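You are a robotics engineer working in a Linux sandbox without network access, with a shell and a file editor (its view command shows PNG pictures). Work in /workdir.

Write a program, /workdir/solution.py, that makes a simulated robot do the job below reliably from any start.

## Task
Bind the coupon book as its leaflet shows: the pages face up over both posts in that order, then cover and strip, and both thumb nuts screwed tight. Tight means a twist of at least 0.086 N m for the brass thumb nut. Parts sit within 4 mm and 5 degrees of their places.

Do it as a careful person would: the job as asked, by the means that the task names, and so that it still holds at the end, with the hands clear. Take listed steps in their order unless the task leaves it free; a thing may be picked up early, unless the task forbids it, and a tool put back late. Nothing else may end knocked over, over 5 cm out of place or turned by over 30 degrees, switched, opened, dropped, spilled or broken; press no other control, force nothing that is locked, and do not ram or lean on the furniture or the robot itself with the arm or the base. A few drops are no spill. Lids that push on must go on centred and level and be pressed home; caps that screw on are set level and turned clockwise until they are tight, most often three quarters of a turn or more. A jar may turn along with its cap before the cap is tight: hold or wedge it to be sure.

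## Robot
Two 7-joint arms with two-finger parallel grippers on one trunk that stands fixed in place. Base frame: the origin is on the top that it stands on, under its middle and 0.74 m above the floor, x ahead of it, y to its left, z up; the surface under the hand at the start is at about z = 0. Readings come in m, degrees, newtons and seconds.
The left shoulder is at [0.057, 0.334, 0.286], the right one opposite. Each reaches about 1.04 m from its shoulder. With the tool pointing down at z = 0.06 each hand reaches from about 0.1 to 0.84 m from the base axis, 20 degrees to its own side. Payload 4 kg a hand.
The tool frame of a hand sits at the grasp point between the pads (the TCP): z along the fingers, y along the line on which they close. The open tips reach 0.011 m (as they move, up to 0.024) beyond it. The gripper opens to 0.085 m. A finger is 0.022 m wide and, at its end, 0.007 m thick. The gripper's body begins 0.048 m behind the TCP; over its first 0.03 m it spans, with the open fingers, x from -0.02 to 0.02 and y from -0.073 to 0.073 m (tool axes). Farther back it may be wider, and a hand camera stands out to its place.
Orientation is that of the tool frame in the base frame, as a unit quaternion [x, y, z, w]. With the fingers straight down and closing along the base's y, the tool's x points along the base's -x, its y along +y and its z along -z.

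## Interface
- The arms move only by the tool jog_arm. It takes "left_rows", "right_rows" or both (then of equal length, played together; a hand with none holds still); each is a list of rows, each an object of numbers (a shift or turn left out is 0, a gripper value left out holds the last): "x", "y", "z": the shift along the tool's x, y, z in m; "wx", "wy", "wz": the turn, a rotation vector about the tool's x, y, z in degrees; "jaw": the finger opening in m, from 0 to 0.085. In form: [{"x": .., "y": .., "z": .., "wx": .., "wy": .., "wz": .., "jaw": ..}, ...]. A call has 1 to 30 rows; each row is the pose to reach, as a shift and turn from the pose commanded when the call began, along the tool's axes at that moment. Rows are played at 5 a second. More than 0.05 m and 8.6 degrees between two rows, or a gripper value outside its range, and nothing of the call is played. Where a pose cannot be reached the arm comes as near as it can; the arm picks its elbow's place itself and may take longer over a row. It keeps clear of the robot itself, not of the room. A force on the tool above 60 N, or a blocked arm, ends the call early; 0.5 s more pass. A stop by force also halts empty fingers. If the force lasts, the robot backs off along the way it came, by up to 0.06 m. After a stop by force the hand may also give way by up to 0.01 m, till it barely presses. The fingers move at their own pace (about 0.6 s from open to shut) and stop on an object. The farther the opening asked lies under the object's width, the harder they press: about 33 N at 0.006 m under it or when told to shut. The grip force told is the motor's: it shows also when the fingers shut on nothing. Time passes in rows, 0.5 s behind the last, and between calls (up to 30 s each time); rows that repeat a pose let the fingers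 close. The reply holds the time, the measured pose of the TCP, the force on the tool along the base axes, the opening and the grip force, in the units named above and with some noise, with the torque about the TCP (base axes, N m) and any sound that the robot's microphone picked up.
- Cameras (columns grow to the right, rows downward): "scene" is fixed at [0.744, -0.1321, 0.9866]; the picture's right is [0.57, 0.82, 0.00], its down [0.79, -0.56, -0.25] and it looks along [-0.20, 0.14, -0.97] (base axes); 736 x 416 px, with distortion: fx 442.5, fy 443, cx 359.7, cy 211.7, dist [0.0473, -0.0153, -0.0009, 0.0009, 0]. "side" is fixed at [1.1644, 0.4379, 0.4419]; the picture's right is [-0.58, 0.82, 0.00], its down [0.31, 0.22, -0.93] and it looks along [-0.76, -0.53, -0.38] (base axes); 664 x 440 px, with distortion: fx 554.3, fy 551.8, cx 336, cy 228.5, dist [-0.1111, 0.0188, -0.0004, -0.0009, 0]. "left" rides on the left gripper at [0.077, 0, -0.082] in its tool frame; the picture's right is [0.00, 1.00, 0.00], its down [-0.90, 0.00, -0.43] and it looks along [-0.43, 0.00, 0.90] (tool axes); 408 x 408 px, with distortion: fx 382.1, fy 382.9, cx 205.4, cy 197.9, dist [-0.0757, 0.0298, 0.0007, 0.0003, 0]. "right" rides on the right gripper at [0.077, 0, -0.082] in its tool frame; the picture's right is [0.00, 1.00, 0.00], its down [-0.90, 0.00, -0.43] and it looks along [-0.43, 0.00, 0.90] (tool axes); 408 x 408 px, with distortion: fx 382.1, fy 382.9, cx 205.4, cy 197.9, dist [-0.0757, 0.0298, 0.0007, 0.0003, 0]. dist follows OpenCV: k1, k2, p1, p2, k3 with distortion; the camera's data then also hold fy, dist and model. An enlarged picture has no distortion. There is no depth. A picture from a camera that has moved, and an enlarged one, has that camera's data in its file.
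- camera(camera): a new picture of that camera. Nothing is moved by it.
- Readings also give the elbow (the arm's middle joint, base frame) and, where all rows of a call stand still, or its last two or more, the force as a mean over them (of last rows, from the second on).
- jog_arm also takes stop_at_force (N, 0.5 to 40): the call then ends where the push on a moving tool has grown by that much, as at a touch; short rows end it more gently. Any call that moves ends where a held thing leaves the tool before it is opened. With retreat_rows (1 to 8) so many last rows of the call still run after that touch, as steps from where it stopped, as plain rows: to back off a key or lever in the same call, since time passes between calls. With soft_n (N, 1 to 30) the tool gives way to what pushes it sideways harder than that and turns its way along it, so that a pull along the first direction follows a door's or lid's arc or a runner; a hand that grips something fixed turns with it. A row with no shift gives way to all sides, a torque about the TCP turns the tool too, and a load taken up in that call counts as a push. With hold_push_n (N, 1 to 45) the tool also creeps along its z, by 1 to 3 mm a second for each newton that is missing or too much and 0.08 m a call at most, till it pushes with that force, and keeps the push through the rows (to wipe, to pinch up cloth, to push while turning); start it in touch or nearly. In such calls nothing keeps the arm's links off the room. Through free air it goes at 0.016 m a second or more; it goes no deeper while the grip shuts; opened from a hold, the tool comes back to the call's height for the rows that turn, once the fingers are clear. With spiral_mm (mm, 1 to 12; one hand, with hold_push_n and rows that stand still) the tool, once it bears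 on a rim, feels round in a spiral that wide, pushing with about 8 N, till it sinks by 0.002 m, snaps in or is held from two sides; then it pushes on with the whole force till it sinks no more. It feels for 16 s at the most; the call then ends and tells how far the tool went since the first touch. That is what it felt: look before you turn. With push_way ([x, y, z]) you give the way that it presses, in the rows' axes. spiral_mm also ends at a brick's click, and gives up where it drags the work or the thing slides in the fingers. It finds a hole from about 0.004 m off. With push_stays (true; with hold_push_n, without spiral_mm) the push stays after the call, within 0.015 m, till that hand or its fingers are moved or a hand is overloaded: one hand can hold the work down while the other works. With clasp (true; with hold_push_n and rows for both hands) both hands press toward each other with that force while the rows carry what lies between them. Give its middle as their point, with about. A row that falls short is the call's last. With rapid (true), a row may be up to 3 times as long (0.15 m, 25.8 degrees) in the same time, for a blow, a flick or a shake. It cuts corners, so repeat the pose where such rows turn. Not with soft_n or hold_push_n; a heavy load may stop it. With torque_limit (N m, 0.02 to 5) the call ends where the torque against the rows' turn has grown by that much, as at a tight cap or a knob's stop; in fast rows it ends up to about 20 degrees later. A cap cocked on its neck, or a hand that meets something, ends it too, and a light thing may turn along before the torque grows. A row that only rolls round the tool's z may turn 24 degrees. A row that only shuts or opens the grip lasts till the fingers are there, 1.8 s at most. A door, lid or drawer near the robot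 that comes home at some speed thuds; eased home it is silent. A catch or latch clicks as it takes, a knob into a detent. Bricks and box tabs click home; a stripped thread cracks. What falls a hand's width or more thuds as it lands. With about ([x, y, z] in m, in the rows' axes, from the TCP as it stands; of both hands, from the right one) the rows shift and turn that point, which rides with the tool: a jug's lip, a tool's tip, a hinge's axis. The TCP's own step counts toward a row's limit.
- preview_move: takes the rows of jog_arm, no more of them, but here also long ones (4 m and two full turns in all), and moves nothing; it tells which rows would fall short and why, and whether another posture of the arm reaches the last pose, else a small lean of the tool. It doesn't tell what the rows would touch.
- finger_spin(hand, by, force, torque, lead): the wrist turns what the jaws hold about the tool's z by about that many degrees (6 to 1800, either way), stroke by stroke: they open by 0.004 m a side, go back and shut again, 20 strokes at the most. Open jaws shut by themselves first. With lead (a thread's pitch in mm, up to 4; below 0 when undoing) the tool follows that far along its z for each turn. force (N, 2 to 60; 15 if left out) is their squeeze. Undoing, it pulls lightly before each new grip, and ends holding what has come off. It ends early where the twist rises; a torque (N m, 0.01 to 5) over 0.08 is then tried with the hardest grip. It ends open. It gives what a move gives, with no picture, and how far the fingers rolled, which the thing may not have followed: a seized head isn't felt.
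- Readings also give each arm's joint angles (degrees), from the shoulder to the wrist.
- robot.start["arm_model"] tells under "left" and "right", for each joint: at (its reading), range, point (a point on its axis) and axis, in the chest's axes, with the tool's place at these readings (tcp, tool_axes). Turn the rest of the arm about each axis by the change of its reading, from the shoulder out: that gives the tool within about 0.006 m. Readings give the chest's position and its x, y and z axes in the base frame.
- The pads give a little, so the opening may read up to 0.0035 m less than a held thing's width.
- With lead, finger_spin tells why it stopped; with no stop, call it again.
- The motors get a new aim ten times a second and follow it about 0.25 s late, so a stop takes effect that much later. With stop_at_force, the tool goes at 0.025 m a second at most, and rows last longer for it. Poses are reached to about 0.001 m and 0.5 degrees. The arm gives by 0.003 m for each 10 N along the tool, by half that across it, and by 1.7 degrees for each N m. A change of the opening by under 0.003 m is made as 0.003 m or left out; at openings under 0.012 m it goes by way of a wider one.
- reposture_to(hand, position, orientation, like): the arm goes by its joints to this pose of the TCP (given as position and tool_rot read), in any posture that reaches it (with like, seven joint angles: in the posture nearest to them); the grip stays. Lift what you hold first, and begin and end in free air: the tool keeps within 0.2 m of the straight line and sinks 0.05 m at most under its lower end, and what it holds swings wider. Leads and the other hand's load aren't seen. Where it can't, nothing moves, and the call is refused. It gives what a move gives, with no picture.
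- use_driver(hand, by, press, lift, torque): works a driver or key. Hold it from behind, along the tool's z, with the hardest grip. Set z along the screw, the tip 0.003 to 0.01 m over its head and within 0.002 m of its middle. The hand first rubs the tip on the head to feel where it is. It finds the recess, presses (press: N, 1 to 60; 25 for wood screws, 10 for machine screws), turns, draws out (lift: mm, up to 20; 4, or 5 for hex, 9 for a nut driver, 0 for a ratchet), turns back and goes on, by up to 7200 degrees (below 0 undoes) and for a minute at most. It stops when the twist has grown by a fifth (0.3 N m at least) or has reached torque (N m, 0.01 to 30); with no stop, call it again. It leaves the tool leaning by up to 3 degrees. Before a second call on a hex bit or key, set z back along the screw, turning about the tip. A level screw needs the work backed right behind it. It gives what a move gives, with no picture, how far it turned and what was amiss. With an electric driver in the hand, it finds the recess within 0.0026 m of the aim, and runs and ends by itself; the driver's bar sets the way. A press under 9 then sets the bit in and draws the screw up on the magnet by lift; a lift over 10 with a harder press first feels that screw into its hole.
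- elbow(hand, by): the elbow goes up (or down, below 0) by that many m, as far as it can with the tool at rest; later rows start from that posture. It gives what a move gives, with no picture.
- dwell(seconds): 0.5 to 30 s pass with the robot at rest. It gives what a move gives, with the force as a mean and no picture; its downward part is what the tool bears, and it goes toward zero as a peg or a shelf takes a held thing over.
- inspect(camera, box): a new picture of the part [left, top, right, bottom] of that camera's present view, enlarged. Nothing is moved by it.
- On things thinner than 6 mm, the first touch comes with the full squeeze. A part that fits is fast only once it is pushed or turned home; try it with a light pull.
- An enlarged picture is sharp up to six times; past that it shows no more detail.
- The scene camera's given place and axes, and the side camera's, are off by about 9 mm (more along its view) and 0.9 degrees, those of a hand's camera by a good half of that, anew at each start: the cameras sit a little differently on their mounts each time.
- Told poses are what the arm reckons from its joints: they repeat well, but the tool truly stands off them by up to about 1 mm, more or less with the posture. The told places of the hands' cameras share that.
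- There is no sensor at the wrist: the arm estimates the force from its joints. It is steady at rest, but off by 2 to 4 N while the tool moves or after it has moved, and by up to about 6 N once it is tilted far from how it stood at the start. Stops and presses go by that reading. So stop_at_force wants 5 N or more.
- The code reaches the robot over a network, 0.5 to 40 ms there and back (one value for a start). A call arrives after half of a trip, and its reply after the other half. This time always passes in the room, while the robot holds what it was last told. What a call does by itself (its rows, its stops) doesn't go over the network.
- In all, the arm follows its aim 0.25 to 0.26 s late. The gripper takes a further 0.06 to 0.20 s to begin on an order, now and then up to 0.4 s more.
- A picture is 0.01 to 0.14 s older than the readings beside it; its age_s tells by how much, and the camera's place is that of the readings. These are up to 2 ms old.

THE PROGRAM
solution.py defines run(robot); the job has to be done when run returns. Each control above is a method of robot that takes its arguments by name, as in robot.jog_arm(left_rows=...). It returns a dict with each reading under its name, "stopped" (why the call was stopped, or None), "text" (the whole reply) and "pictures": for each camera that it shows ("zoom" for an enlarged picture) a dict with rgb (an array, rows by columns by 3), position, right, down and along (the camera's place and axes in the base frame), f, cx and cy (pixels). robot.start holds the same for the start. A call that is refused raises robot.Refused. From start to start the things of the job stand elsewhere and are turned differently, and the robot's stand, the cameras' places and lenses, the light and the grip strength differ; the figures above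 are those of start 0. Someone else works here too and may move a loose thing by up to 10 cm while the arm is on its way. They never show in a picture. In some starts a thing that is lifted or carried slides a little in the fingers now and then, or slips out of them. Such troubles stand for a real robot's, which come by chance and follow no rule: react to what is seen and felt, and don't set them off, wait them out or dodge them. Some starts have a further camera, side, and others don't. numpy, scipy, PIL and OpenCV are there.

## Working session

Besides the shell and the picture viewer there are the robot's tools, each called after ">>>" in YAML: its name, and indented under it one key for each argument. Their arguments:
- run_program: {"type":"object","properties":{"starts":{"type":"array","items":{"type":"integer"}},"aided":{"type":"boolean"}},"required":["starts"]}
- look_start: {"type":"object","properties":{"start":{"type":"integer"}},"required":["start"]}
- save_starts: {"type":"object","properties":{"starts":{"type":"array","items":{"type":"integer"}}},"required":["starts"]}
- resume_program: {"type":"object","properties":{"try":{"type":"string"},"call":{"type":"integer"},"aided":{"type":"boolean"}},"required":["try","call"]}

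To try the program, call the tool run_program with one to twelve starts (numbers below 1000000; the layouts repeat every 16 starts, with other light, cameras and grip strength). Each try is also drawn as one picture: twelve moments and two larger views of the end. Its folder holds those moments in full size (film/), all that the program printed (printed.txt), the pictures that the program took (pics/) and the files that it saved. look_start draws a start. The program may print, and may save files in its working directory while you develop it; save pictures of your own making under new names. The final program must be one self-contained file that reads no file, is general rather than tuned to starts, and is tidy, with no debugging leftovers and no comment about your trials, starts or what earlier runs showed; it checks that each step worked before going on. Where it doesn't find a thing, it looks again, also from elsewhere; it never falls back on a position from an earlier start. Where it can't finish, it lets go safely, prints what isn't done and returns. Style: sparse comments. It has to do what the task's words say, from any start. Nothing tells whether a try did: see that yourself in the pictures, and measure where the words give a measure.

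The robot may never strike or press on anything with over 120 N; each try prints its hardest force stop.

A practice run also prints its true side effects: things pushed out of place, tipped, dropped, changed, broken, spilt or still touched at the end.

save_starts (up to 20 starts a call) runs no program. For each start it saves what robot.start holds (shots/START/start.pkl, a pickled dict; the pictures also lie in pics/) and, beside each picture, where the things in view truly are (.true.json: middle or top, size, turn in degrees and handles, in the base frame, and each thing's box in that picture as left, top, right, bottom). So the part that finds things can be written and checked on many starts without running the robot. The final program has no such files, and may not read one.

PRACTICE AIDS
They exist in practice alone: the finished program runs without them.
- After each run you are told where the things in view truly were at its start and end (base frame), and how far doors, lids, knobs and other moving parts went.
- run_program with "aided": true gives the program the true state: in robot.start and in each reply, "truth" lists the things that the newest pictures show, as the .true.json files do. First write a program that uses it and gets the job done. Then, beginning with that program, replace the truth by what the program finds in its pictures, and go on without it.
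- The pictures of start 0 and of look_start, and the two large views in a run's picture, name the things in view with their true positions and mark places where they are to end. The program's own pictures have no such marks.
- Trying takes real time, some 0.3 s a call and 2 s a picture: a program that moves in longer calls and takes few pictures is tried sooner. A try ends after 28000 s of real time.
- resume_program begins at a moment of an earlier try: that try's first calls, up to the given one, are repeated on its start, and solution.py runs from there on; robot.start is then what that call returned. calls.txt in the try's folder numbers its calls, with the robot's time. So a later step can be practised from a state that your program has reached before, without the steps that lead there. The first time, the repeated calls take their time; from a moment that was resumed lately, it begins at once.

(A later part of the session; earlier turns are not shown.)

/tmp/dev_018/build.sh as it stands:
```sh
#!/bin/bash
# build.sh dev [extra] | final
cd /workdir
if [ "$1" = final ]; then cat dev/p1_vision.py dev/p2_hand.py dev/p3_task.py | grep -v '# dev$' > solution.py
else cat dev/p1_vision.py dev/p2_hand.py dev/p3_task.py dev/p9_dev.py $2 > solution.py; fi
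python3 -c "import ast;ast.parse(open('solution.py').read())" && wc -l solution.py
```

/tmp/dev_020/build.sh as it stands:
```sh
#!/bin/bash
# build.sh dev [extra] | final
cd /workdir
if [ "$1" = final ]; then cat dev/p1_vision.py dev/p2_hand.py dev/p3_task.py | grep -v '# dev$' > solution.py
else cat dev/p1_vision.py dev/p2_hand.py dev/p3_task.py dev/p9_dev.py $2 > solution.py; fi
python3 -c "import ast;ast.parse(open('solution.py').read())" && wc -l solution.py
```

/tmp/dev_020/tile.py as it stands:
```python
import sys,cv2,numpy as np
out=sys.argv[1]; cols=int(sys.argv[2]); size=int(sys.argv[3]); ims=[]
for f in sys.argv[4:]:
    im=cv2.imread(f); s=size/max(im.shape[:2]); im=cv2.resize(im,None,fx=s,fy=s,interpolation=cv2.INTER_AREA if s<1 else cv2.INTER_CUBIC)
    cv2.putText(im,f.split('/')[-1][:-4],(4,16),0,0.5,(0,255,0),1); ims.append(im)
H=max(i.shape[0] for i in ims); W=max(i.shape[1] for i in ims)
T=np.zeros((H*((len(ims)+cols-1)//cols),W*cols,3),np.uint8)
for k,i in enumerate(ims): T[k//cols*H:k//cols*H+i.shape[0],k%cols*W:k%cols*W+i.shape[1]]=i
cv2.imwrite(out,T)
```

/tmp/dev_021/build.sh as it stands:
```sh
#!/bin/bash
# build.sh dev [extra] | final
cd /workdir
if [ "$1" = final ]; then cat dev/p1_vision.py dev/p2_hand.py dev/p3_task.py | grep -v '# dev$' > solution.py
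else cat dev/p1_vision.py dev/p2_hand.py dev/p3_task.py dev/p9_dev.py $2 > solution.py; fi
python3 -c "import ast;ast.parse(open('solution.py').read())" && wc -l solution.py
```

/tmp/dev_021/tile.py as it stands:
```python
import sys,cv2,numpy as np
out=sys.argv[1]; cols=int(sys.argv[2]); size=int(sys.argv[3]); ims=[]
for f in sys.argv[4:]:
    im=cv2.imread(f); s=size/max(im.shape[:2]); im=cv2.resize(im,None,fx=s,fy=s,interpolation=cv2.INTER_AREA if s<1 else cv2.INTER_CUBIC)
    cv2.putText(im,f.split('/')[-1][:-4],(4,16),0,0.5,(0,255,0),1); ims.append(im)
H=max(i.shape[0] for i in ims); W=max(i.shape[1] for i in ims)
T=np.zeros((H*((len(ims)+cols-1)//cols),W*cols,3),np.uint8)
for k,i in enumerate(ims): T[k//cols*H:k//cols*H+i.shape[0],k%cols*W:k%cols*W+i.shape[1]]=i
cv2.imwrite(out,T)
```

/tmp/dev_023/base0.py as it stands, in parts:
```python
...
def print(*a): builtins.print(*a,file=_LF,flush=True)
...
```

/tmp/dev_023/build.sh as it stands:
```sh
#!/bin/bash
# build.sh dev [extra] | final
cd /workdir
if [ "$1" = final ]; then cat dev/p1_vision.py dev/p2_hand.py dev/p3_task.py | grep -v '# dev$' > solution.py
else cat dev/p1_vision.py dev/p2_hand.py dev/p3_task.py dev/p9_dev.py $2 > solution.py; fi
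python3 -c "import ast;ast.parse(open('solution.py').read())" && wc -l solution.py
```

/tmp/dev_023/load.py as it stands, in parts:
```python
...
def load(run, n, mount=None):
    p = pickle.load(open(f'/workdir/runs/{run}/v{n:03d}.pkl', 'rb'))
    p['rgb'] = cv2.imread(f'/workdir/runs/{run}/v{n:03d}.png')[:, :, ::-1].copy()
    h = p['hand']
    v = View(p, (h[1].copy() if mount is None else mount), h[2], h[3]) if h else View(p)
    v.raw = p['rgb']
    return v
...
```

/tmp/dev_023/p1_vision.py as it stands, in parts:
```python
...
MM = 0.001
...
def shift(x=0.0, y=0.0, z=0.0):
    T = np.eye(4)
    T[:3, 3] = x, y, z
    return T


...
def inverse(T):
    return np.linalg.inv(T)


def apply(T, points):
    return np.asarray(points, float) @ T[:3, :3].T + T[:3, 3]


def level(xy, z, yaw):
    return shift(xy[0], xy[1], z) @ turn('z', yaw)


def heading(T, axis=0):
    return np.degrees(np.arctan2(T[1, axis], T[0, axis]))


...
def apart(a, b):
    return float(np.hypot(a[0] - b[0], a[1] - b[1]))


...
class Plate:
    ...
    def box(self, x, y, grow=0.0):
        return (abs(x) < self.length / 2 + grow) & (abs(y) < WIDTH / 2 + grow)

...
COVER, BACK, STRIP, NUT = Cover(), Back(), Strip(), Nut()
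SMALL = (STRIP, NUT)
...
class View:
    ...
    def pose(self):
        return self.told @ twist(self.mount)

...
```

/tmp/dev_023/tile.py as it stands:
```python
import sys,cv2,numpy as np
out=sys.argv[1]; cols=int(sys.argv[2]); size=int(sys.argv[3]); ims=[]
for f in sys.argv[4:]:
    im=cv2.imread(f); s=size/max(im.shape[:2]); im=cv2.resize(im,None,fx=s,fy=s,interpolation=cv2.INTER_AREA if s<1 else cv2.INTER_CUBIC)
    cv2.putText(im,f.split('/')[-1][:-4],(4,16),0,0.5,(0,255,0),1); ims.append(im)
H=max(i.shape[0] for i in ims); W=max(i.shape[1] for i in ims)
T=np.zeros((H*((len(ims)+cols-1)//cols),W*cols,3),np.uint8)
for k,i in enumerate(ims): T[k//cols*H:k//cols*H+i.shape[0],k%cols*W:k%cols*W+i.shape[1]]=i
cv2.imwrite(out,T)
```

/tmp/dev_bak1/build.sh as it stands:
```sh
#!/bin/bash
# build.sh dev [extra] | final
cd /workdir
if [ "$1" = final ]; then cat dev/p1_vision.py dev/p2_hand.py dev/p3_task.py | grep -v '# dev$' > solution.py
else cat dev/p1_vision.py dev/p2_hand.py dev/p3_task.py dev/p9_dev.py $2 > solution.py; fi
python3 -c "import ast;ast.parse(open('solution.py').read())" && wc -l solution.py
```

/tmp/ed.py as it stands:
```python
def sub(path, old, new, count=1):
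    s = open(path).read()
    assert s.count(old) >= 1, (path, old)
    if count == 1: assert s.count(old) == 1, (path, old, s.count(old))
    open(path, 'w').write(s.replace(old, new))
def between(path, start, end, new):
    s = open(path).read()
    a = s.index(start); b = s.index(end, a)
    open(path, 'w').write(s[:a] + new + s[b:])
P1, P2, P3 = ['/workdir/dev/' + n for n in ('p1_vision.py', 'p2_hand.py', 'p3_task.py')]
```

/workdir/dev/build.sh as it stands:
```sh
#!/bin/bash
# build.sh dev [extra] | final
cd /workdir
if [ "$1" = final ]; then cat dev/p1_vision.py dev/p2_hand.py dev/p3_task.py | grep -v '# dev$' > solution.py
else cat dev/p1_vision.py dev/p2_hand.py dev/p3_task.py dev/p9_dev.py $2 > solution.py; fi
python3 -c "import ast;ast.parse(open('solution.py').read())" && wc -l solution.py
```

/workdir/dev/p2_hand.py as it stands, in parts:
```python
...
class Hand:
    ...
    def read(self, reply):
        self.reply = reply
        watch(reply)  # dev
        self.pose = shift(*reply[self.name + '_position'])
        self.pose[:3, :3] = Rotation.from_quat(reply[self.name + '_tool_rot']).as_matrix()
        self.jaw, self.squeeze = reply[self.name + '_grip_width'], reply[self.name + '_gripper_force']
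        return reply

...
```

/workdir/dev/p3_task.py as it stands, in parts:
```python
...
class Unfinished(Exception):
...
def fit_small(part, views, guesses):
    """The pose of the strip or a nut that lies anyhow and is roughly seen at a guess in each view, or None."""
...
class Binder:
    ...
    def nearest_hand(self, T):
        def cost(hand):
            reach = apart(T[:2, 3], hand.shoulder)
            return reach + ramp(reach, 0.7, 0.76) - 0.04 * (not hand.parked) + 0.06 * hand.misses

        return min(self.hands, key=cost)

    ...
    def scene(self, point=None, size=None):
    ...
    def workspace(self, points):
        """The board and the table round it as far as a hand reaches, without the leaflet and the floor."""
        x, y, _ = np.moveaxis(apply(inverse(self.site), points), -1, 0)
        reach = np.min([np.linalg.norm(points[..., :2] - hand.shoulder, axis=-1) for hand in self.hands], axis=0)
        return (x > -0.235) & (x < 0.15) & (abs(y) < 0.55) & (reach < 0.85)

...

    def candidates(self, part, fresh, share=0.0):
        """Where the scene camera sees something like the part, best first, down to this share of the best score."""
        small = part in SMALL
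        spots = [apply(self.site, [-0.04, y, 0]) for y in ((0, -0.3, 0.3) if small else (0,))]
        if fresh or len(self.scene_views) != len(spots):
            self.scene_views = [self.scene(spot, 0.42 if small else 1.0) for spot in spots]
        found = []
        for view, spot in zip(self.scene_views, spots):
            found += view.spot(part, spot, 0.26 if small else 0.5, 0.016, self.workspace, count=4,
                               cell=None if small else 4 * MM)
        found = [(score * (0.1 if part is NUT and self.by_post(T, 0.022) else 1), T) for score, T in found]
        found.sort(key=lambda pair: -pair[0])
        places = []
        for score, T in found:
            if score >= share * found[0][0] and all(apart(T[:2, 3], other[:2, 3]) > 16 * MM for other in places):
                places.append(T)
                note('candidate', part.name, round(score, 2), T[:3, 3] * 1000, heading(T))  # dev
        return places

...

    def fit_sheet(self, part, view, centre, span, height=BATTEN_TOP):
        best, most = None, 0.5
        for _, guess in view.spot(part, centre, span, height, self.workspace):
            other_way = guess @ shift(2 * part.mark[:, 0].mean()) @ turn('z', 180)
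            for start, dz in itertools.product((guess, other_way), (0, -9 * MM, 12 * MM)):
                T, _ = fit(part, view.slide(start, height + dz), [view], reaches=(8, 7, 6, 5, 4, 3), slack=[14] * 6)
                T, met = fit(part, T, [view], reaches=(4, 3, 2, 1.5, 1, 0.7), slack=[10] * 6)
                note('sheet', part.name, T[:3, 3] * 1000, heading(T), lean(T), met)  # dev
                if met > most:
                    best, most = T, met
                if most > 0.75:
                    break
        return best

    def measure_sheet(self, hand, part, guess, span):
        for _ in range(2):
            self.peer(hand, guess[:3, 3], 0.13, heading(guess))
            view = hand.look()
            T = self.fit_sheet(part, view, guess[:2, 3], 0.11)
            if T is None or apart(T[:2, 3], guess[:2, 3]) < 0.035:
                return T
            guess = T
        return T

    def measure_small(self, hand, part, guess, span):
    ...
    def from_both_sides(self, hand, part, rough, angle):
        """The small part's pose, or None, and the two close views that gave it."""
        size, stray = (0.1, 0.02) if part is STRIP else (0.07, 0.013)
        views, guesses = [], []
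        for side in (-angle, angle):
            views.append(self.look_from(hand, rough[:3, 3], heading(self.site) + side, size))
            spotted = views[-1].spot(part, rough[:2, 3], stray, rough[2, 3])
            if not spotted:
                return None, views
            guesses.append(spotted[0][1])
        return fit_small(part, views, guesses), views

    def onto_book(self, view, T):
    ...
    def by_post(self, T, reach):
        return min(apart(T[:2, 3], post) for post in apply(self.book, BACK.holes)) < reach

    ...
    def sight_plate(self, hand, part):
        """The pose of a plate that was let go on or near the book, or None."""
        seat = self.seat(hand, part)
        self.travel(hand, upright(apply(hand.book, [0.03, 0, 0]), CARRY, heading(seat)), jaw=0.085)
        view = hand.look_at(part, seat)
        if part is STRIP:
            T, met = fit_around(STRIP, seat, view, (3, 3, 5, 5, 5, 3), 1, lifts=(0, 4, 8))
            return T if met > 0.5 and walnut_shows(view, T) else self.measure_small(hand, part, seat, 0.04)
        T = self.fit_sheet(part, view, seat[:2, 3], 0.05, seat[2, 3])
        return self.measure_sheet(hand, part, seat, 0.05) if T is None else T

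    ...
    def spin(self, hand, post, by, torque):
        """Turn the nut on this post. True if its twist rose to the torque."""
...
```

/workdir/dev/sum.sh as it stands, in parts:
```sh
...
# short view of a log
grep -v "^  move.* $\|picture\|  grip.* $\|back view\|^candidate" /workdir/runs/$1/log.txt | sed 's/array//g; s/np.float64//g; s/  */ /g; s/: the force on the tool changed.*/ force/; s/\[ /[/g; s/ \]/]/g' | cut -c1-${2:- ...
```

```bash
cd /workdir; sed 's/array//g; s/np.float64//g; s/  */ /g; s/\[ /[/g' runs/024_start7/log.txt | awk '/seated cover/{f=1} f' | cut -c1-200 | grep -v "^candidate nut" | head -120
```

```text
seated cover [1.1 -0.53 -0.35 1.11 -0.53 -0.2 ] 0.318
 move right [360. -470. 380.] miss [-0.66 -0.06 2. ] [-0.3 0.29 -0.15] F [0.9, 0.4, -1.3] jaw 0.085 0.0 q [-88. 10. -74. 89. -170. -88. -6.] 437.9 
 picture 65
 picture 66
 picture 67
candidate strip 0.71 [48.29 271.96 16. ] 70.0
candidate strip 0.54 [509.73 -27.12 16. ] 130.0
candidate strip 0.53 [78.29 266.96 16. ] 140.0
candidate strip 0.52 [527.23 81.63 16. ] 170.0
 move left [472.68 -22.96 200. ] miss [-0.58 1.32 -0.19] [0.17 0.19 -0.12] F [-3.2, -0.8, 0.7] jaw 0.085 0.0 q [18. 45. -46. 73. -148. -75. -108.] 447.4 
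 move left [65.92 289.68 120. ] miss [17.55 130.86 23.72] [0.36 0.03 -0.12] F [-2.2, -0.1, 0.9] jaw 0.085 0.1 q [-46. 9. -97. 145. -166. -37. -108.] 451.2 
 picture 68
small strip [((0.51), ([70.79, 271.96, 14. ]))]
 move left [80.75 272.86 85. ] miss [19.21 106.92 58.55] [0.47 -0.1 39.37] F [-2.0, -0.1, 1.2] jaw 0.085 0.0 q [-46. 9. -98. 145. -166. -37. -108.] 453.2 
 picture 69
 move left [119.29 246.83 113.04] miss [17.67 58.18 30.76] [0.57 -0.79 156.38] F [-3.0, -0.9, 0.0] jaw 0.085 0.1 q [-44. 9. -96. 145. -166. -38. -101.] 455.4 
 picture 70
fit strip [57.14 260.34 9.88] -116.199 70.277 [0.42]
 move left [76.55 263.78 85. ] miss [44.52 94.31 60.02] [0.89 -1.04 89.29] F [-2.3, -1.3, 1.2] jaw 0.085 0.0 q [-44. 8. -96. 145. -166. -38. -98.] 462.0 
 picture 71
 move left [100.39 253.33 105.89] miss [36.06 67.55 38.38] [0.21 -1.22 154.35] F [-3.5, -1.4, 1.6] jaw 0.085 0.0 q [-45. 8. -97. 145. -166. -38. -93.] 464.1 
 picture 72
fit strip [58.46 268.15 8.34] -153.729 146.54 [0.4]
 move left [527.36 -9.39 120. ] miss [0.02 -0.11 -0.6 ] [0.11 0.04 -0.12] F [-3.3, -0.9, 2.0] jaw 0.085 0.0 q [15. 54. -44. 72. -143. -69. -106.] 473.6 
 picture 73
small strip [((0.62), ([503.48, -35.87, 14. ]))]
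 move left [513.44 -34.97 85. ] miss [0.18 -0.15 -1. ] [0.23 0.01 -0.11] F [-3.0, -0.5, 0.9] jaw 0.085 0.2 q [16. 59. -51. 72. -134. -69. -73.] 477.0 
 picture 74
 move left [504.32 -25.9 85. ] miss [0.17 -0.34 -0.3 ] [0.09 0.24 -0.09] F [-2.2, -0.4, 0.1] jaw 0.085 0.1 q [22. 52. -34. 76. -149. -61. -145.] 481.5 
 picture 75
fit strip [515.44 -21.93 19.29] -120.0 0.0 [0.]
 move left [509.24 -44.04 85. ] miss [0.1 0.48 -0.6 ] [-0.1 0.05 0.08] F [-3.2, -0.5, 1.7] jaw 0.085 0.0 q [14. 64. -62. 72. -124. -74. -19.] 493.0 
 picture 76
 move left [406.12 268.24 359.54] miss [-0.01 0.39 -0.24] [-0.03 0.11 0.09] F [-1.6, 1.1, 1.4] jaw 0.085 0.1 q [-43. 14. -66. 90. -167. -85. -54.] 500.8 
 move left [360. 470. 380.] miss [-0.03 0.1 0.8 ] [-0.23 -0.04 0.04] F [-2.4, -1.6, 2.1] jaw 0.085 0.0 q [-83. 8. -66. 89. -173. -87. -3.] 502.7 
 picture 77
 picture 78
 picture 79
candidate strip 0.69 [50.79 271.96 16. ] 70.0
candidate strip 0.55 [509.73 -27.12 16. ] 130.0
candidate strip 0.53 [527.23 80.38 16. ] 170.0
 move left [472.68 -22.96 200. ] miss [0.34 0.12 -0.9 ] [-0. 0. -0.12] F [-1.0, -1.9, 0.7] jaw 0.085 0.0 q [16. 45. -48. 74. -147. -75. -109.] 511.3 
 move left [68.42 289.68 120. ] miss [16.41 130.21 22.61] [0.42 0.18 -0.12] F [-3.0, -0.8, 0.9] jaw 0.085 0.0 q [-45. 7. -95. 145. -169. -37. -104.] 515.0 
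 picture 80
small strip [((0.4), ([65.79, 265.71, 14. ]))]
 move left [75.75 266.61 85. ] miss [28.08 107.19 57.74] [0.47 -0.1 39.26] F [-2.9, -1.0, 0.5] jaw 0.085 0.1 q [-46. 7. -95. 145. -168. -37. -104.] 516.9 
 picture 81
 move left [117.4 243.42 112.65] miss [21.67 58.71 29.48] [-0.08 -0.62 156.55] F [-1.9, -0.2, 1.3] jaw 0.085 0.1 q [-45. 7. -94. 145. -169. -37. -95.] 519.2 
 picture 82
fit strip [61.71 267.4 12.13] -115.424 55.187 [0.59]
 move left [527.36 -9.39 120. ] miss [-0.76 -0.17 -1. ] [0.47 0.07 -0.23] F [-3.4, -0.8, 1.8] jaw 0.085 0.0 q [16. 53. -43. 71. -144. -69. -105.] 528.4 
 picture 83
small strip [((0.47), ([507.23, -28.37, 14. ]))]
 move left [517.19 -27.47 85. ] miss [-0.77 0.87 -0.49] [0.33 0.24 -0.22] F [-3.3, -0.3, 1.1] jaw 0.085 0.0 q [16. 59. -49. 73. -135. -68. -72.] 531.9 
 picture 84
 move left [508.07 -18.4 85. ] miss [0.02 -0.88 -0.6 ] [0.08 0.08 -0.34] F [-2.8, -2.2, 0.6] jaw 0.085 0.0 q [21. 52. -33. 76. -151. -60. -143.] 536.4 
 picture 85
fit strip [515.01 -21.11 25.03] -115.0 0.0 [0.]
 move left [512.99 -36.54 85. ] miss [-0.08 1.27 -0.8 ] [0.15 -0.21 -0.18] F [-2.1, -0.9, 0.7] jaw 0.085 0.0 q [13. 64. -61. 72. -125. -74. -18.] 547.0 
 picture 86
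 move left [406.12 268.24 359.54] miss [-0.8 0.16 0.67] [-0.12 0.44 -0.17] F [-1.4, -0.7, 2.2] jaw 0.085 0.1 q [-41. 12. -62. 90. -169. -84. -52.] 554.7 
 move left [360. 470. 380.] miss [0.52 0.93 1.5 ] [0.19 0.27 -0.08] F [-3.9, -0.9, 1.0] jaw 0.085 0.1 q [-76. 6. -57. 89. -175. -87. -1.] 556.5 
 picture 87
 picture 88
 picture 89
candidate strip 0.64 [49.54 271.96 16. ] 70.0
candidate strip 0.55 [509.73 -28.37 16. ] 130.0
candidate strip 0.53 [527.23 80.38 16. ] 170.0
candidate strip 0.47 [79.54 266.96 16. ] 140.0
candidate strip 0.34 [582.23 156.63 16. ] 60.0
candidate strip 0.33 [833.67 -237.44 16. ] 120.0
 move left [472.68 -22.96 200. ] miss [-0.94 -0.01 -1.2 ] [0.42 0.18 -0.12] F [-3.6, -1.9, 1.5] jaw 0.085 0.2 q [17. 45. -47. 73. -148. -75. -109.] 565.9 
 move left [67.17 289.68 120. ] miss [16.64 132.17 22.26] [0.27 0.24 -0.02] F [-1.5, -0.9, 0.8] jaw 0.085 0.1 q [-46. 6. -95. 145. -169. -36. -102.] 569.6 
 picture 90
small strip [((0.4), ([68.29, 265.71, 14. ]))]
 move left [78.25 266.61 85. ] miss [25.92 106.82 57.11] [0.35 0.13 39.52] F [-1.9, -1.6, 0.7] jaw 0.085 0.0 q [-46. 6. -95. 145. -169. -36. -103.] 571.5 
 picture 91
 move left [119.02 243.03 112.55] miss [20.49 57.45 29.48] [-0.05 -0.68 156.31] F [-2.5, -0.8, 0.7] jaw 0.085 0.0 q [-46. 6. -95. 145. -170. -36. -94.] 573.8 
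 picture 92
fit strip [67.67 271.89 8.55] -119.866 68.392 [0.7]
grasp strip [67.67 271.89 30.94] 60.134 0.0 room 12.053 roll 39.61 of 10 (0.008, 5.0, 0)
 move left [67.67 271.89 52.94] miss [53.36 104.21 90.6 ] [0.3 -1.45 151.29] F [-1.6, 0.9, 1.2] jaw 0.019 0.1 q [-44. 6. -93. 145. -170. -37. -89.] 582.1 
 move left [85.3 289.62 120. ] miss [27.91 109.96 24.41] [1.09 0.08 -13.21] F [-1.5, -0.6, 2.1] jaw 0.085 0.0 q [-46. 7. -96. 145. -168. -37. -92.] 583.3 
 picture 93
small strip [((0.44), ([57.67, 273.14, 14. ])), ((0.41), ([115.17, 214.39, 14. ])), ((0.35), ([43.92, 245.64, 14. ]))]
 move left [67.63 274.04 85. ] miss [51.11 104.17 60. ] [1.31 -0.75 26.28] F [-2.4, 0.0, 2.9] jaw 0.085 0.0 q [-44. 7. -94. 145. -169. -38. -90.] 585.5 
 picture 94
 move left [109.69 248.9 111.96] miss [34.83 55.93 31.64] [0.41 -1.38 153.76] F [-1.9, -0.4, 0.9] jaw 0.085 0.1 q [-43. 6. -94. 145. -169. -38. -84.] 587.8 
 picture 95
fit strip [55.24 265.36 3.27] -113.546 61.563 [0.3]
 move left [53.88 246.54 85. ] miss [85.85 74.73 59.29] [1.75 -0.5 18.64] F [-2.1, -0.1, 1.3] jaw 0.085 0.0 q [-43. 6. -94. 145. -169. -38. -84.] 596.0 
 picture 96
 move left [99.32 235.2 111.01] miss [53.13 38.88 32.64] [-0.24 -1.66 153.5 ] F [-2.0, -0.5, 2.0] jaw 0.085 0.1 q [-43. 6. -95. 145. -170. -38. -75.] 598.3 
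 picture 97
fit strip [64.29 270.79 4.83] -124.176 77.968 [0.39]
 move left [368.08 434.64 376.41] miss [1.18 0.61 -1.01] [-0.16 -0.38 -0.13] F [-3.1, -0.2, 0.4] jaw 0.085 0.0 q [-71. 6. -57. 90. -175. -87. -8.] 613.0 
 move left [360. 470. 380.] miss [0.67 1.09 -0.5 ] [-0.05 -0.36 -0.08] F [-1.3, -1.9, -0.7] jaw 0.085 0.1 q [-74. 7. -55. 89. -175. -87. -1.] 613.9 
 picture 98
 picture 99
 picture 100
candidate strip 0.7 [52.04 271.96 16. ] 70.0
candidate strip 0.54 [509.73 -27.12 16. ] 130.0
candidate strip 0.53 [527.23 80.38 16. ] 170.0
 move left [472.68 -22.96 200. ] miss [-0.23 0.12 -0.4 ] [0.04 -0.11 -0.38] F [-1.9, -1.7, -0.2] jaw 0.085 0.0 q [17. 45. -46. 74. -148. -75. -108.] 624.2 
 move left [69.67 289.68 120. ] miss [14.78 130.27 22.64] [0.34 -0.23 0.13] F [-1.6, -0.7, 0.4] jaw 0.085 0.1 q [-46. 7. -95. 145. -169. -36. -103.] 628.0 
 picture 101
small strip [((0.48), ([70.79, 269.46, 14. ]))]
 move left [80.75 270.36 85. ] miss [21.97 106.82 57.51] [0.24 -0.22 39.26] F [-0.9, 0.2, 0.5] jaw 0.085 0.1 q [-47. 7. -96. 145. -168. -36. -104.] 630.0 
 picture 102
 move left [120.16 245.35 112.65] miss [18.97 58.53 29.61] [-0.38 -0.61 156.44] F [-3.0, -1.1, 1.8] jaw 0.085 0.1 q [-46. 7. -95. 145. -169. -37. -94.] 632.3 
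 picture 103
fit strip [70.41 273.93 9.85] -166.27 66.361 [0.6]
 move left [76.55 261.28 85. ] miss [46.94 93.91 58.05] [0.5 -0.69 89.4 ] F [-2.2, -0.3, 2.3] jaw 0.085 0.1 q [-46. 6. -95. 145. -169. -37. -92.] 639.9 
 picture 104
 move left [100.97 251.66 105.45] miss [37.78 67.98 37.58] [-0.32 -1.04 154.54] F [-2.3, 0.6, 1.4] jaw 0.085 0.1 q [-46. 6. -95. 145. -170. -37. -88.] 641.9 
 picture 105
fit strip [65.59 271.62 10.8 ] -134.472 60.275 [0.33]
 move left [368.08 434.64 376.41] miss [-0.46 1.48 0.49] [-0. 0. -0.24] F [-3.0, -0.9, 1.2] jaw 0.085 0.0 q [-72. 5. -58. 91. -176. -86. -8.] 655.8 
 move left [360. 470. 380.] miss [-0.07 1.36 0.7 ] [0.09 0.13 -0.08] F [-2.8, 1.0, 1.0] jaw 0.085 0.1 q [-76. 6. -56. 89. -175. -87. -1.] 656.7 
 move right [472.68 -22.96 200. ] miss [-0.44 0.33 -0.1 ] [-0.06 -0.15 -0.12] F [1.0, -0.3, 0.5] jaw 0.085 0.0 q [5. 48. -62. 80. -138. -78. -24.] 661.0 
```

View /workdir/runs/024_start7/film.png

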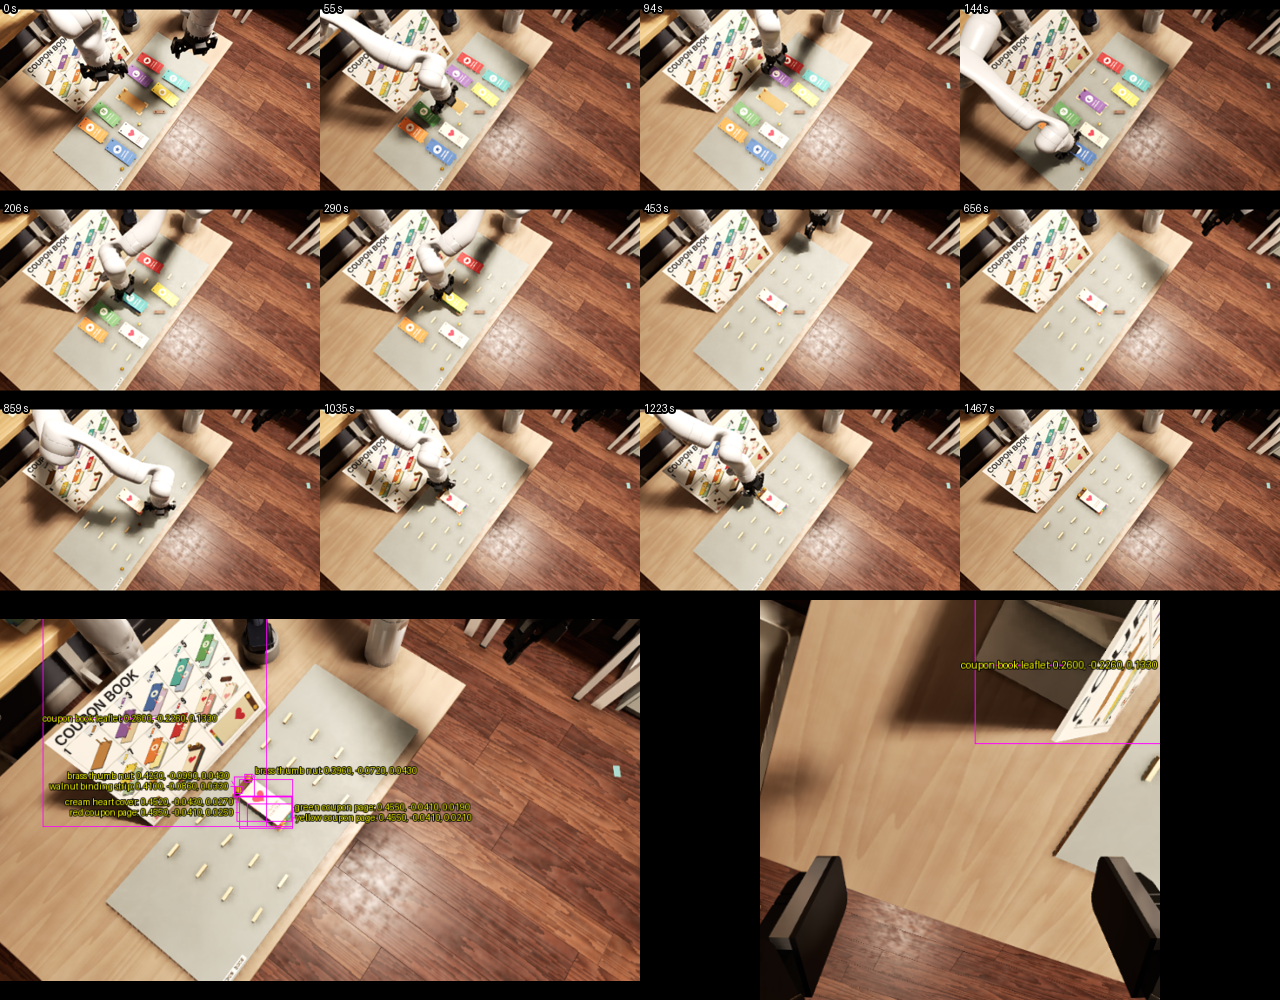

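```bash
cd /workdir; python3 dev/tile.py t.png 3 480 runs/024_start7/v065.png runs/024_start7/v066.png runs/024_start7/v067.png runs/024_start7/v090.png runs/024_start7/v091.png runs/024_start7/v092.png; cat dev/t_small_scene.py
```

```text
exec(open('/workdir/dev/load.py').read())
import json,time
def und(p):
    K=np.array([[p['f'],0,p['cx']],[0,p['fy'],p['cy']],[0,0,1]]); K2=K.copy(); K2[1,1]=p['f']
    return dict(p,rgb=cv2.undistort(p['rgb'],K,p['dist'],None,K2))
class B: pass
def truth(s):
    th=json.load(open(f'shots/{s}/pics/000_scene.true.json'))['things']
    b=B(); t=[t for t in th if 'back' in t['name']][0]; b.book=level(t['centre'],0.0105,t['yaw']+90)
    return th,b
def report(v,part,th,b,centre,span,z,tol):
    ts=[t['centre'] for t in th if part.name in t['name']]
    part.enough=-9
    f=v.spot(part,centre,span,z,lambda p: Binder.workspace(b,p),count=6)
    good=[x for x in f if min(apart(x[1][:2,3],t) for t in ts)<tol]; bad=[x for x in f if min(apart(x[1][:2,3],t) for t in ts)>tol+0.015]
    return f"{part.name} {[round(float(g[0]),2) for g in good]} / {bad[0][0] if bad else -1:.2f} {apply(inverse(b.book),bad[0][1][:3,3])[:2]*1000 if bad else ''}"
if __name__=='__main__':
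  for s in range(16):
    v=View(und(pickle.load(open(f'shots/{s}/start.pkl','rb'))['pictures']['scene']))
    th,b=truth(s); t0=time.time()
    print(s,*[report(v,p,th,b,b.book[:2,3],0.45,0.016,0.03) for p in (STRIP,NUT)],round(time.time()-t0,1))
  th,b=truth(15)
  for n in (52,53,54): print(n,report(load('013_start15',n),STRIP,th,b,b.book[:2,3],0.45,0.016,0.03))
  for n in (55,56,78,79,80,81,82,83):
    v=load('013_start15',n); print(n,report(v,STRIP,th,b,v.tool[:2,3],0.09,0.014,0.02))
```

View /workdir/t.png

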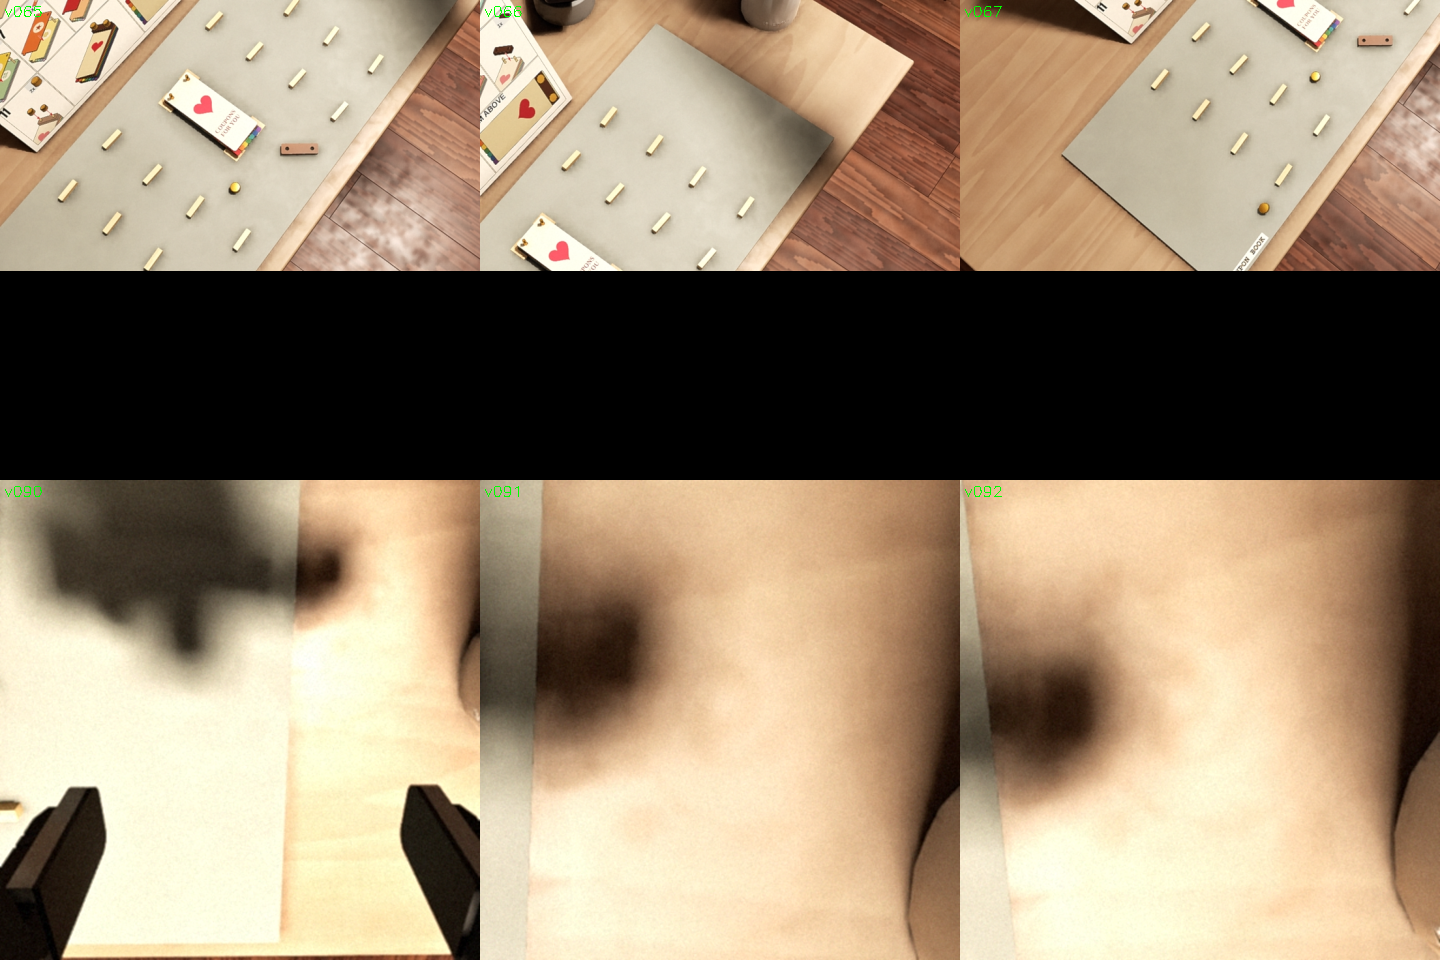

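```bash
cd /workdir; cat > /tmp/e3.py <<'EOF'
exec(open('/tmp/ed.py').read())
sub(P3, '''(abs(y) < 0.55) & (reach < 0.85)''', '''(abs(y) < 0.55) & (reach > 0.2) & (reach < 0.85)''')
between(P3, '''    def candidates(self, part, fresh''', '''    def fit_sheet(self''', '''    def candidates(self, part, fresh, tried=()):
        """Where the scene camera sees something like the part, likeliest first."""
        def likelihood(score, T):
            x, y, _ = apply(inverse(self.book), T[:3, 3])
            doubts = sum(apart(T[:2, 3], xy) < 0.025 for xy in tried) + 2 * (part is NUT and self.by_post(T, 0.022))
            return score * 0.45 ** (doubts + int(abs(x + 0.03) > 0.17 or abs(y) > 0.4 or BACK.box(x, y, 10 * MM)))

        small = part in SMALL
        spots = [apply(self.site, [-0.04, y, 0]) for y in ((0, -0.3, 0.3) if small else (0,))]
        if fresh or len(self.scene_views) != len(spots):
            self.scene_views = [self.scene(spot, 0.42 if small else 1.0) for spot in spots]
        found = []
        for view, spot in zip(self.scene_views, spots):
            found += view.spot(part, spot, 0.26 if small else 0.5, 0.016, self.workspace, count=4,
                               cell=None if small else 4 * MM)
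        places = []
        for score, T in sorted(found, key=lambda pair: -likelihood(*pair)):
            if all(apart(T[:2, 3], other[:2, 3]) > 16 * MM for other in places):
                places.append(T)
                note('candidate', part.name, round(score, 2), round(likelihood(score, T), 2), T[:3, 3] * 1000, heading(T))  # dev
        return places

    def guesses(self, part, near):
        """Places to look for the part, each with how far round it. Things get moved, so the scene is seen anew."""
        if near is not None:
            yield near, 0.08
        tried = []
        for attempt in range(6):
            places = self.candidates(part, attempt > 0 or near is not None or part in SMALL, tried)
            if part in SMALL:
                self.loose = [T[:2, 3] for T in self.candidates(NUT, False)[:2]]
            if places:
                tried.append(places[0][:2, 3])
                yield places[0], 0.05
        for y, x in itertools.product((0, 0.13, -0.13, 0.26, -0.26, 0.39, -0.39), (0.05, -0.05, -0.16)):
            if self.workspace(apply(self.site, [x, y, 0])):
                yield self.site @ shift(x, y), 0.09

    def find(self, part, near):
        """The hand that is over the part, and the part's pose as that hand sees it."""
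        for guess, span in self.guesses(part, near):
            hand = self.nearest_hand(guess)
            T = self.measure_small(hand, part, guess, span) if part in SMALL else self.measure_sheet(hand, part, guess)
            if T is not None:
                return hand, T
        raise Unfinished(f'the {part.name} was not found')

''')
sub(P3, 'def measure_sheet(self, hand, part, guess, span):', 'def measure_sheet(self, hand, part, guess):')
sub(P3, 'self.measure_sheet(hand, part, seat, 0.05)', 'self.measure_sheet(hand, part, seat)')
sub(P3, '''        return fit_small(part, views, guesses), views
''', '''        return fit_small(part, views, guesses) if apart(*(view.pose[:2, 3] for view in views)) > 0.03 else None, views
''')
EOF
python3 /tmp/e3.py; dev/build.sh dev; cat > dev/t_rank.py <<'EOF'
exec(open('/workdir/dev/load.py').read())
import json, glob, sys, re
def note(*a): pass
for log in sorted(sum((glob.glob(f'/workdir/runs/{r}*/log.txt') for r in sys.argv[1:]), [])):
    run = log.split('/')[-2]; s = int(run.split('start')[1])
    lines = open(log).read().split('\n')
    at = [i for i, l in enumerate(lines) if l.startswith('candidate strip')]
    if not at: continue
    pics = [int(l.split()[1]) for l in lines[at[0] - 3:at[0]]]
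    th = json.load(open(f'/workdir/shots/{s % 16}/pics/000_scene.true.json'))['things']
    t = [t for t in th if 'back' in t['name']][0]
    class R: start = pickle.load(open(f'/workdir/shots/{s % 16}/start.pkl', 'rb'))
    b = Binder(R); b.site = b.book = level(t['centre'], 0.0105, t['yaw'] + 90)
    b.scene_views = [load(run, n) for n in pics]
    out = []
    for part in SMALL:
        got = []
        def note(*a): got.append(a)
        b.candidates(part, False)
        ts = [np.array(t['centre']) * 1000 for t in th if part.name in t['name']]
        out.append(' '.join(f"{'*' if min(apart(g[4], t) for t in ts) < 30 else ''}{g[3]:.2f}" for g in got[:4]))
    print(run, s % 16, ' | '.join(out), flush=True)
EOF
python3 dev/t_rank.py 02
```

```text
1499 solution.py
021_start24 8 1.23 0.41 *0.40 0.28 | *0.57 0.38 0.20 0.16
021_start33 1 *1.17 *0.41 0.17 0.14 | *0.71 *0.68 0.18 0.16
021_start38 6 *1.34 0.35 *0.32 0.15 | *0.78 *0.74 0.17 0.09
021_start39 7 *1.37 0.33 *0.32 0.30 | *0.85 *0.78 0.44 0.24
021_start41 9 *1.30 0.56 0.43 0.32 | *0.86 *0.84 0.22 0.22
021_start43 11 *1.04 0.49 0.20 0.19 | *0.79 *0.78 0.18 0.18
021_start44 12 *0.64 | *0.74 *0.64 0.18 0.18
021_start45 13 *1.52 *0.47 0.31 0.19 | 0.75 *0.70 0.51 0.25
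021_start46 14 *1.28 0.32 0.18 0.14 | *0.68 *0.49 0.17 0.02
021_start58 10 *0.83 0.32 *0.18 0.16 | *0.80 *0.27 0.19 0.03
023_start49 1 *1.34 *0.38 0.32 | *0.85 *0.81 0.16 0.09
023_start52 4 *1.08 0.41 0.39 0.37 | *0.39 *0.32 0.18 0.17
023_start55 7 *0.93 0.14 0.14 | *0.75 *0.72 0.16 0.15
023_start56 8 *1.17 0.52 0.36 | *0.80 *0.25 0.15 0.01
023_start59 11 *0.99 0.44 0.39 0.39 | *0.80 *0.79 *0.38 0.18
023_start60 12 *1.01 0.46 *0.37 0.37 | *0.82 *0.74 0.17 0.16
023_start61 13 *1.39 0.41 0.14 0.14 | *0.75 *0.73 0.17 0.02
023_start62 14 *1.34 0.58 0.43 0.38 | *0.83 0.42 *0.32 0.30
023_start63 15 *0.32 0.21 0.20 *0.18 | *0.83 0.20 0.15 0.15
023_start74 10 *0.88 *0.15 0.14 | *0.80 0.15 *0.12 0.07
024_start61 13 *1.39 0.42 0.14 0.14 | *0.75 *0.73 0.16 0.02
024_start7 7 *0.53 0.24 0.24 0.16 | *0.79 *0.52 0.18 0.15
024_start77 13 *1.27 0.52 0.43 0.35 | *0.79 *0.66 0.38 0.09
```

```bash
cd /workdir; python3 - <<'EOF'
import json
th=json.load(open('shots/7/pics/000_scene.true.json'))
print(th.keys())
for t in th['things']:
    if 'nut' in t['name'] or 'back' in t['name']: print(t)
EOF
cat > dev/x5.py <<'EOF'


_spin = Binder.spin
def _truth(self, hand, what):
    r = self.robot.camera(camera=hand.name)
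    t = r.get('truth')
    t = t['things'] if isinstance(t, dict) else t
    print(what, '|', [(x.get('centre'), x.get('yaw'), {k: v for k, v in x.items() if k not in ('centre', 'yaw', 'name', 'box', 'size', 'boxes')}) for x in t if 'nut' in x['name']], flush=True)
def _logged(self, hand, post, by, torque):
    plain = hand.call
    got = {}
    def call(control, **a):
        got.update(plain(control, **a)); return got
    hand.call = call
    out = _spin(self, hand, post, by, torque)
    del hand.call
    _truth(self, hand, f"post {post} by {by} torque {torque} rolled {got.get('fingers rolled')} {got.get('stopped')} moment {got.get(hand.name + '_moment')}")
    if by < 100: print('   ', got.get('text', '').replace('\n', ' / ')[-330:])
    return out
Binder.spin = _logged
_run = Binder.run
def _more(self):
    _run(self)
    hand = [h for h in self.hands if not h.parked][0]
    for post in (0, 1):
        for torque in (0.09, 0.12, 0.16, 0.16, 0.2, 0.2) + ((0.25, 0.3) if post else ()):
            self.spin(hand, post, 60, torque)
Binder.run = _more
EOF
dev/build.sh dev dev/x5.py
```

```text
dict_keys(['time_s', 'things'])
{'name': 'walnut binding strip', 'centre': [0.528, 0.085, 0.013], 'size': [0.056, 0.016, 0.008], 'yaw': 83.0, 'tilt': 0, 'foot_top_z': [0.009, 0.017], 'box': [354, 231, 381, 240]}
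{'name': 'brass thumb nut', 'centre': [0.762, -0.12, 0.015], 'size': [0.015, 0.015, 0.012], 'yaw': -37.0, 'tilt': 0, 'foot_top_z': [0.009, 0.021], 'box': [277, 362, 285, 371]}
{'name': 'brass thumb nut', 'centre': [0.573, -0.019, 0.015], 'size': [0.015, 0.015, 0.012], 'yaw': 95.0, 'tilt': 0, 'foot_top_z': [0.009, 0.021], 'box': [317, 260, 325, 268]}
{'name': 'coupon book back', 'centre': [0.453, -0.042, 0.027], 'size': [0.056, 0.14, 0.036], 'yaw': 135.0, 'tilt': 0, 'foot_top_z': [0.009, 0.045], 'box': [271, 182, 337, 239]}
1527 solution.py
```

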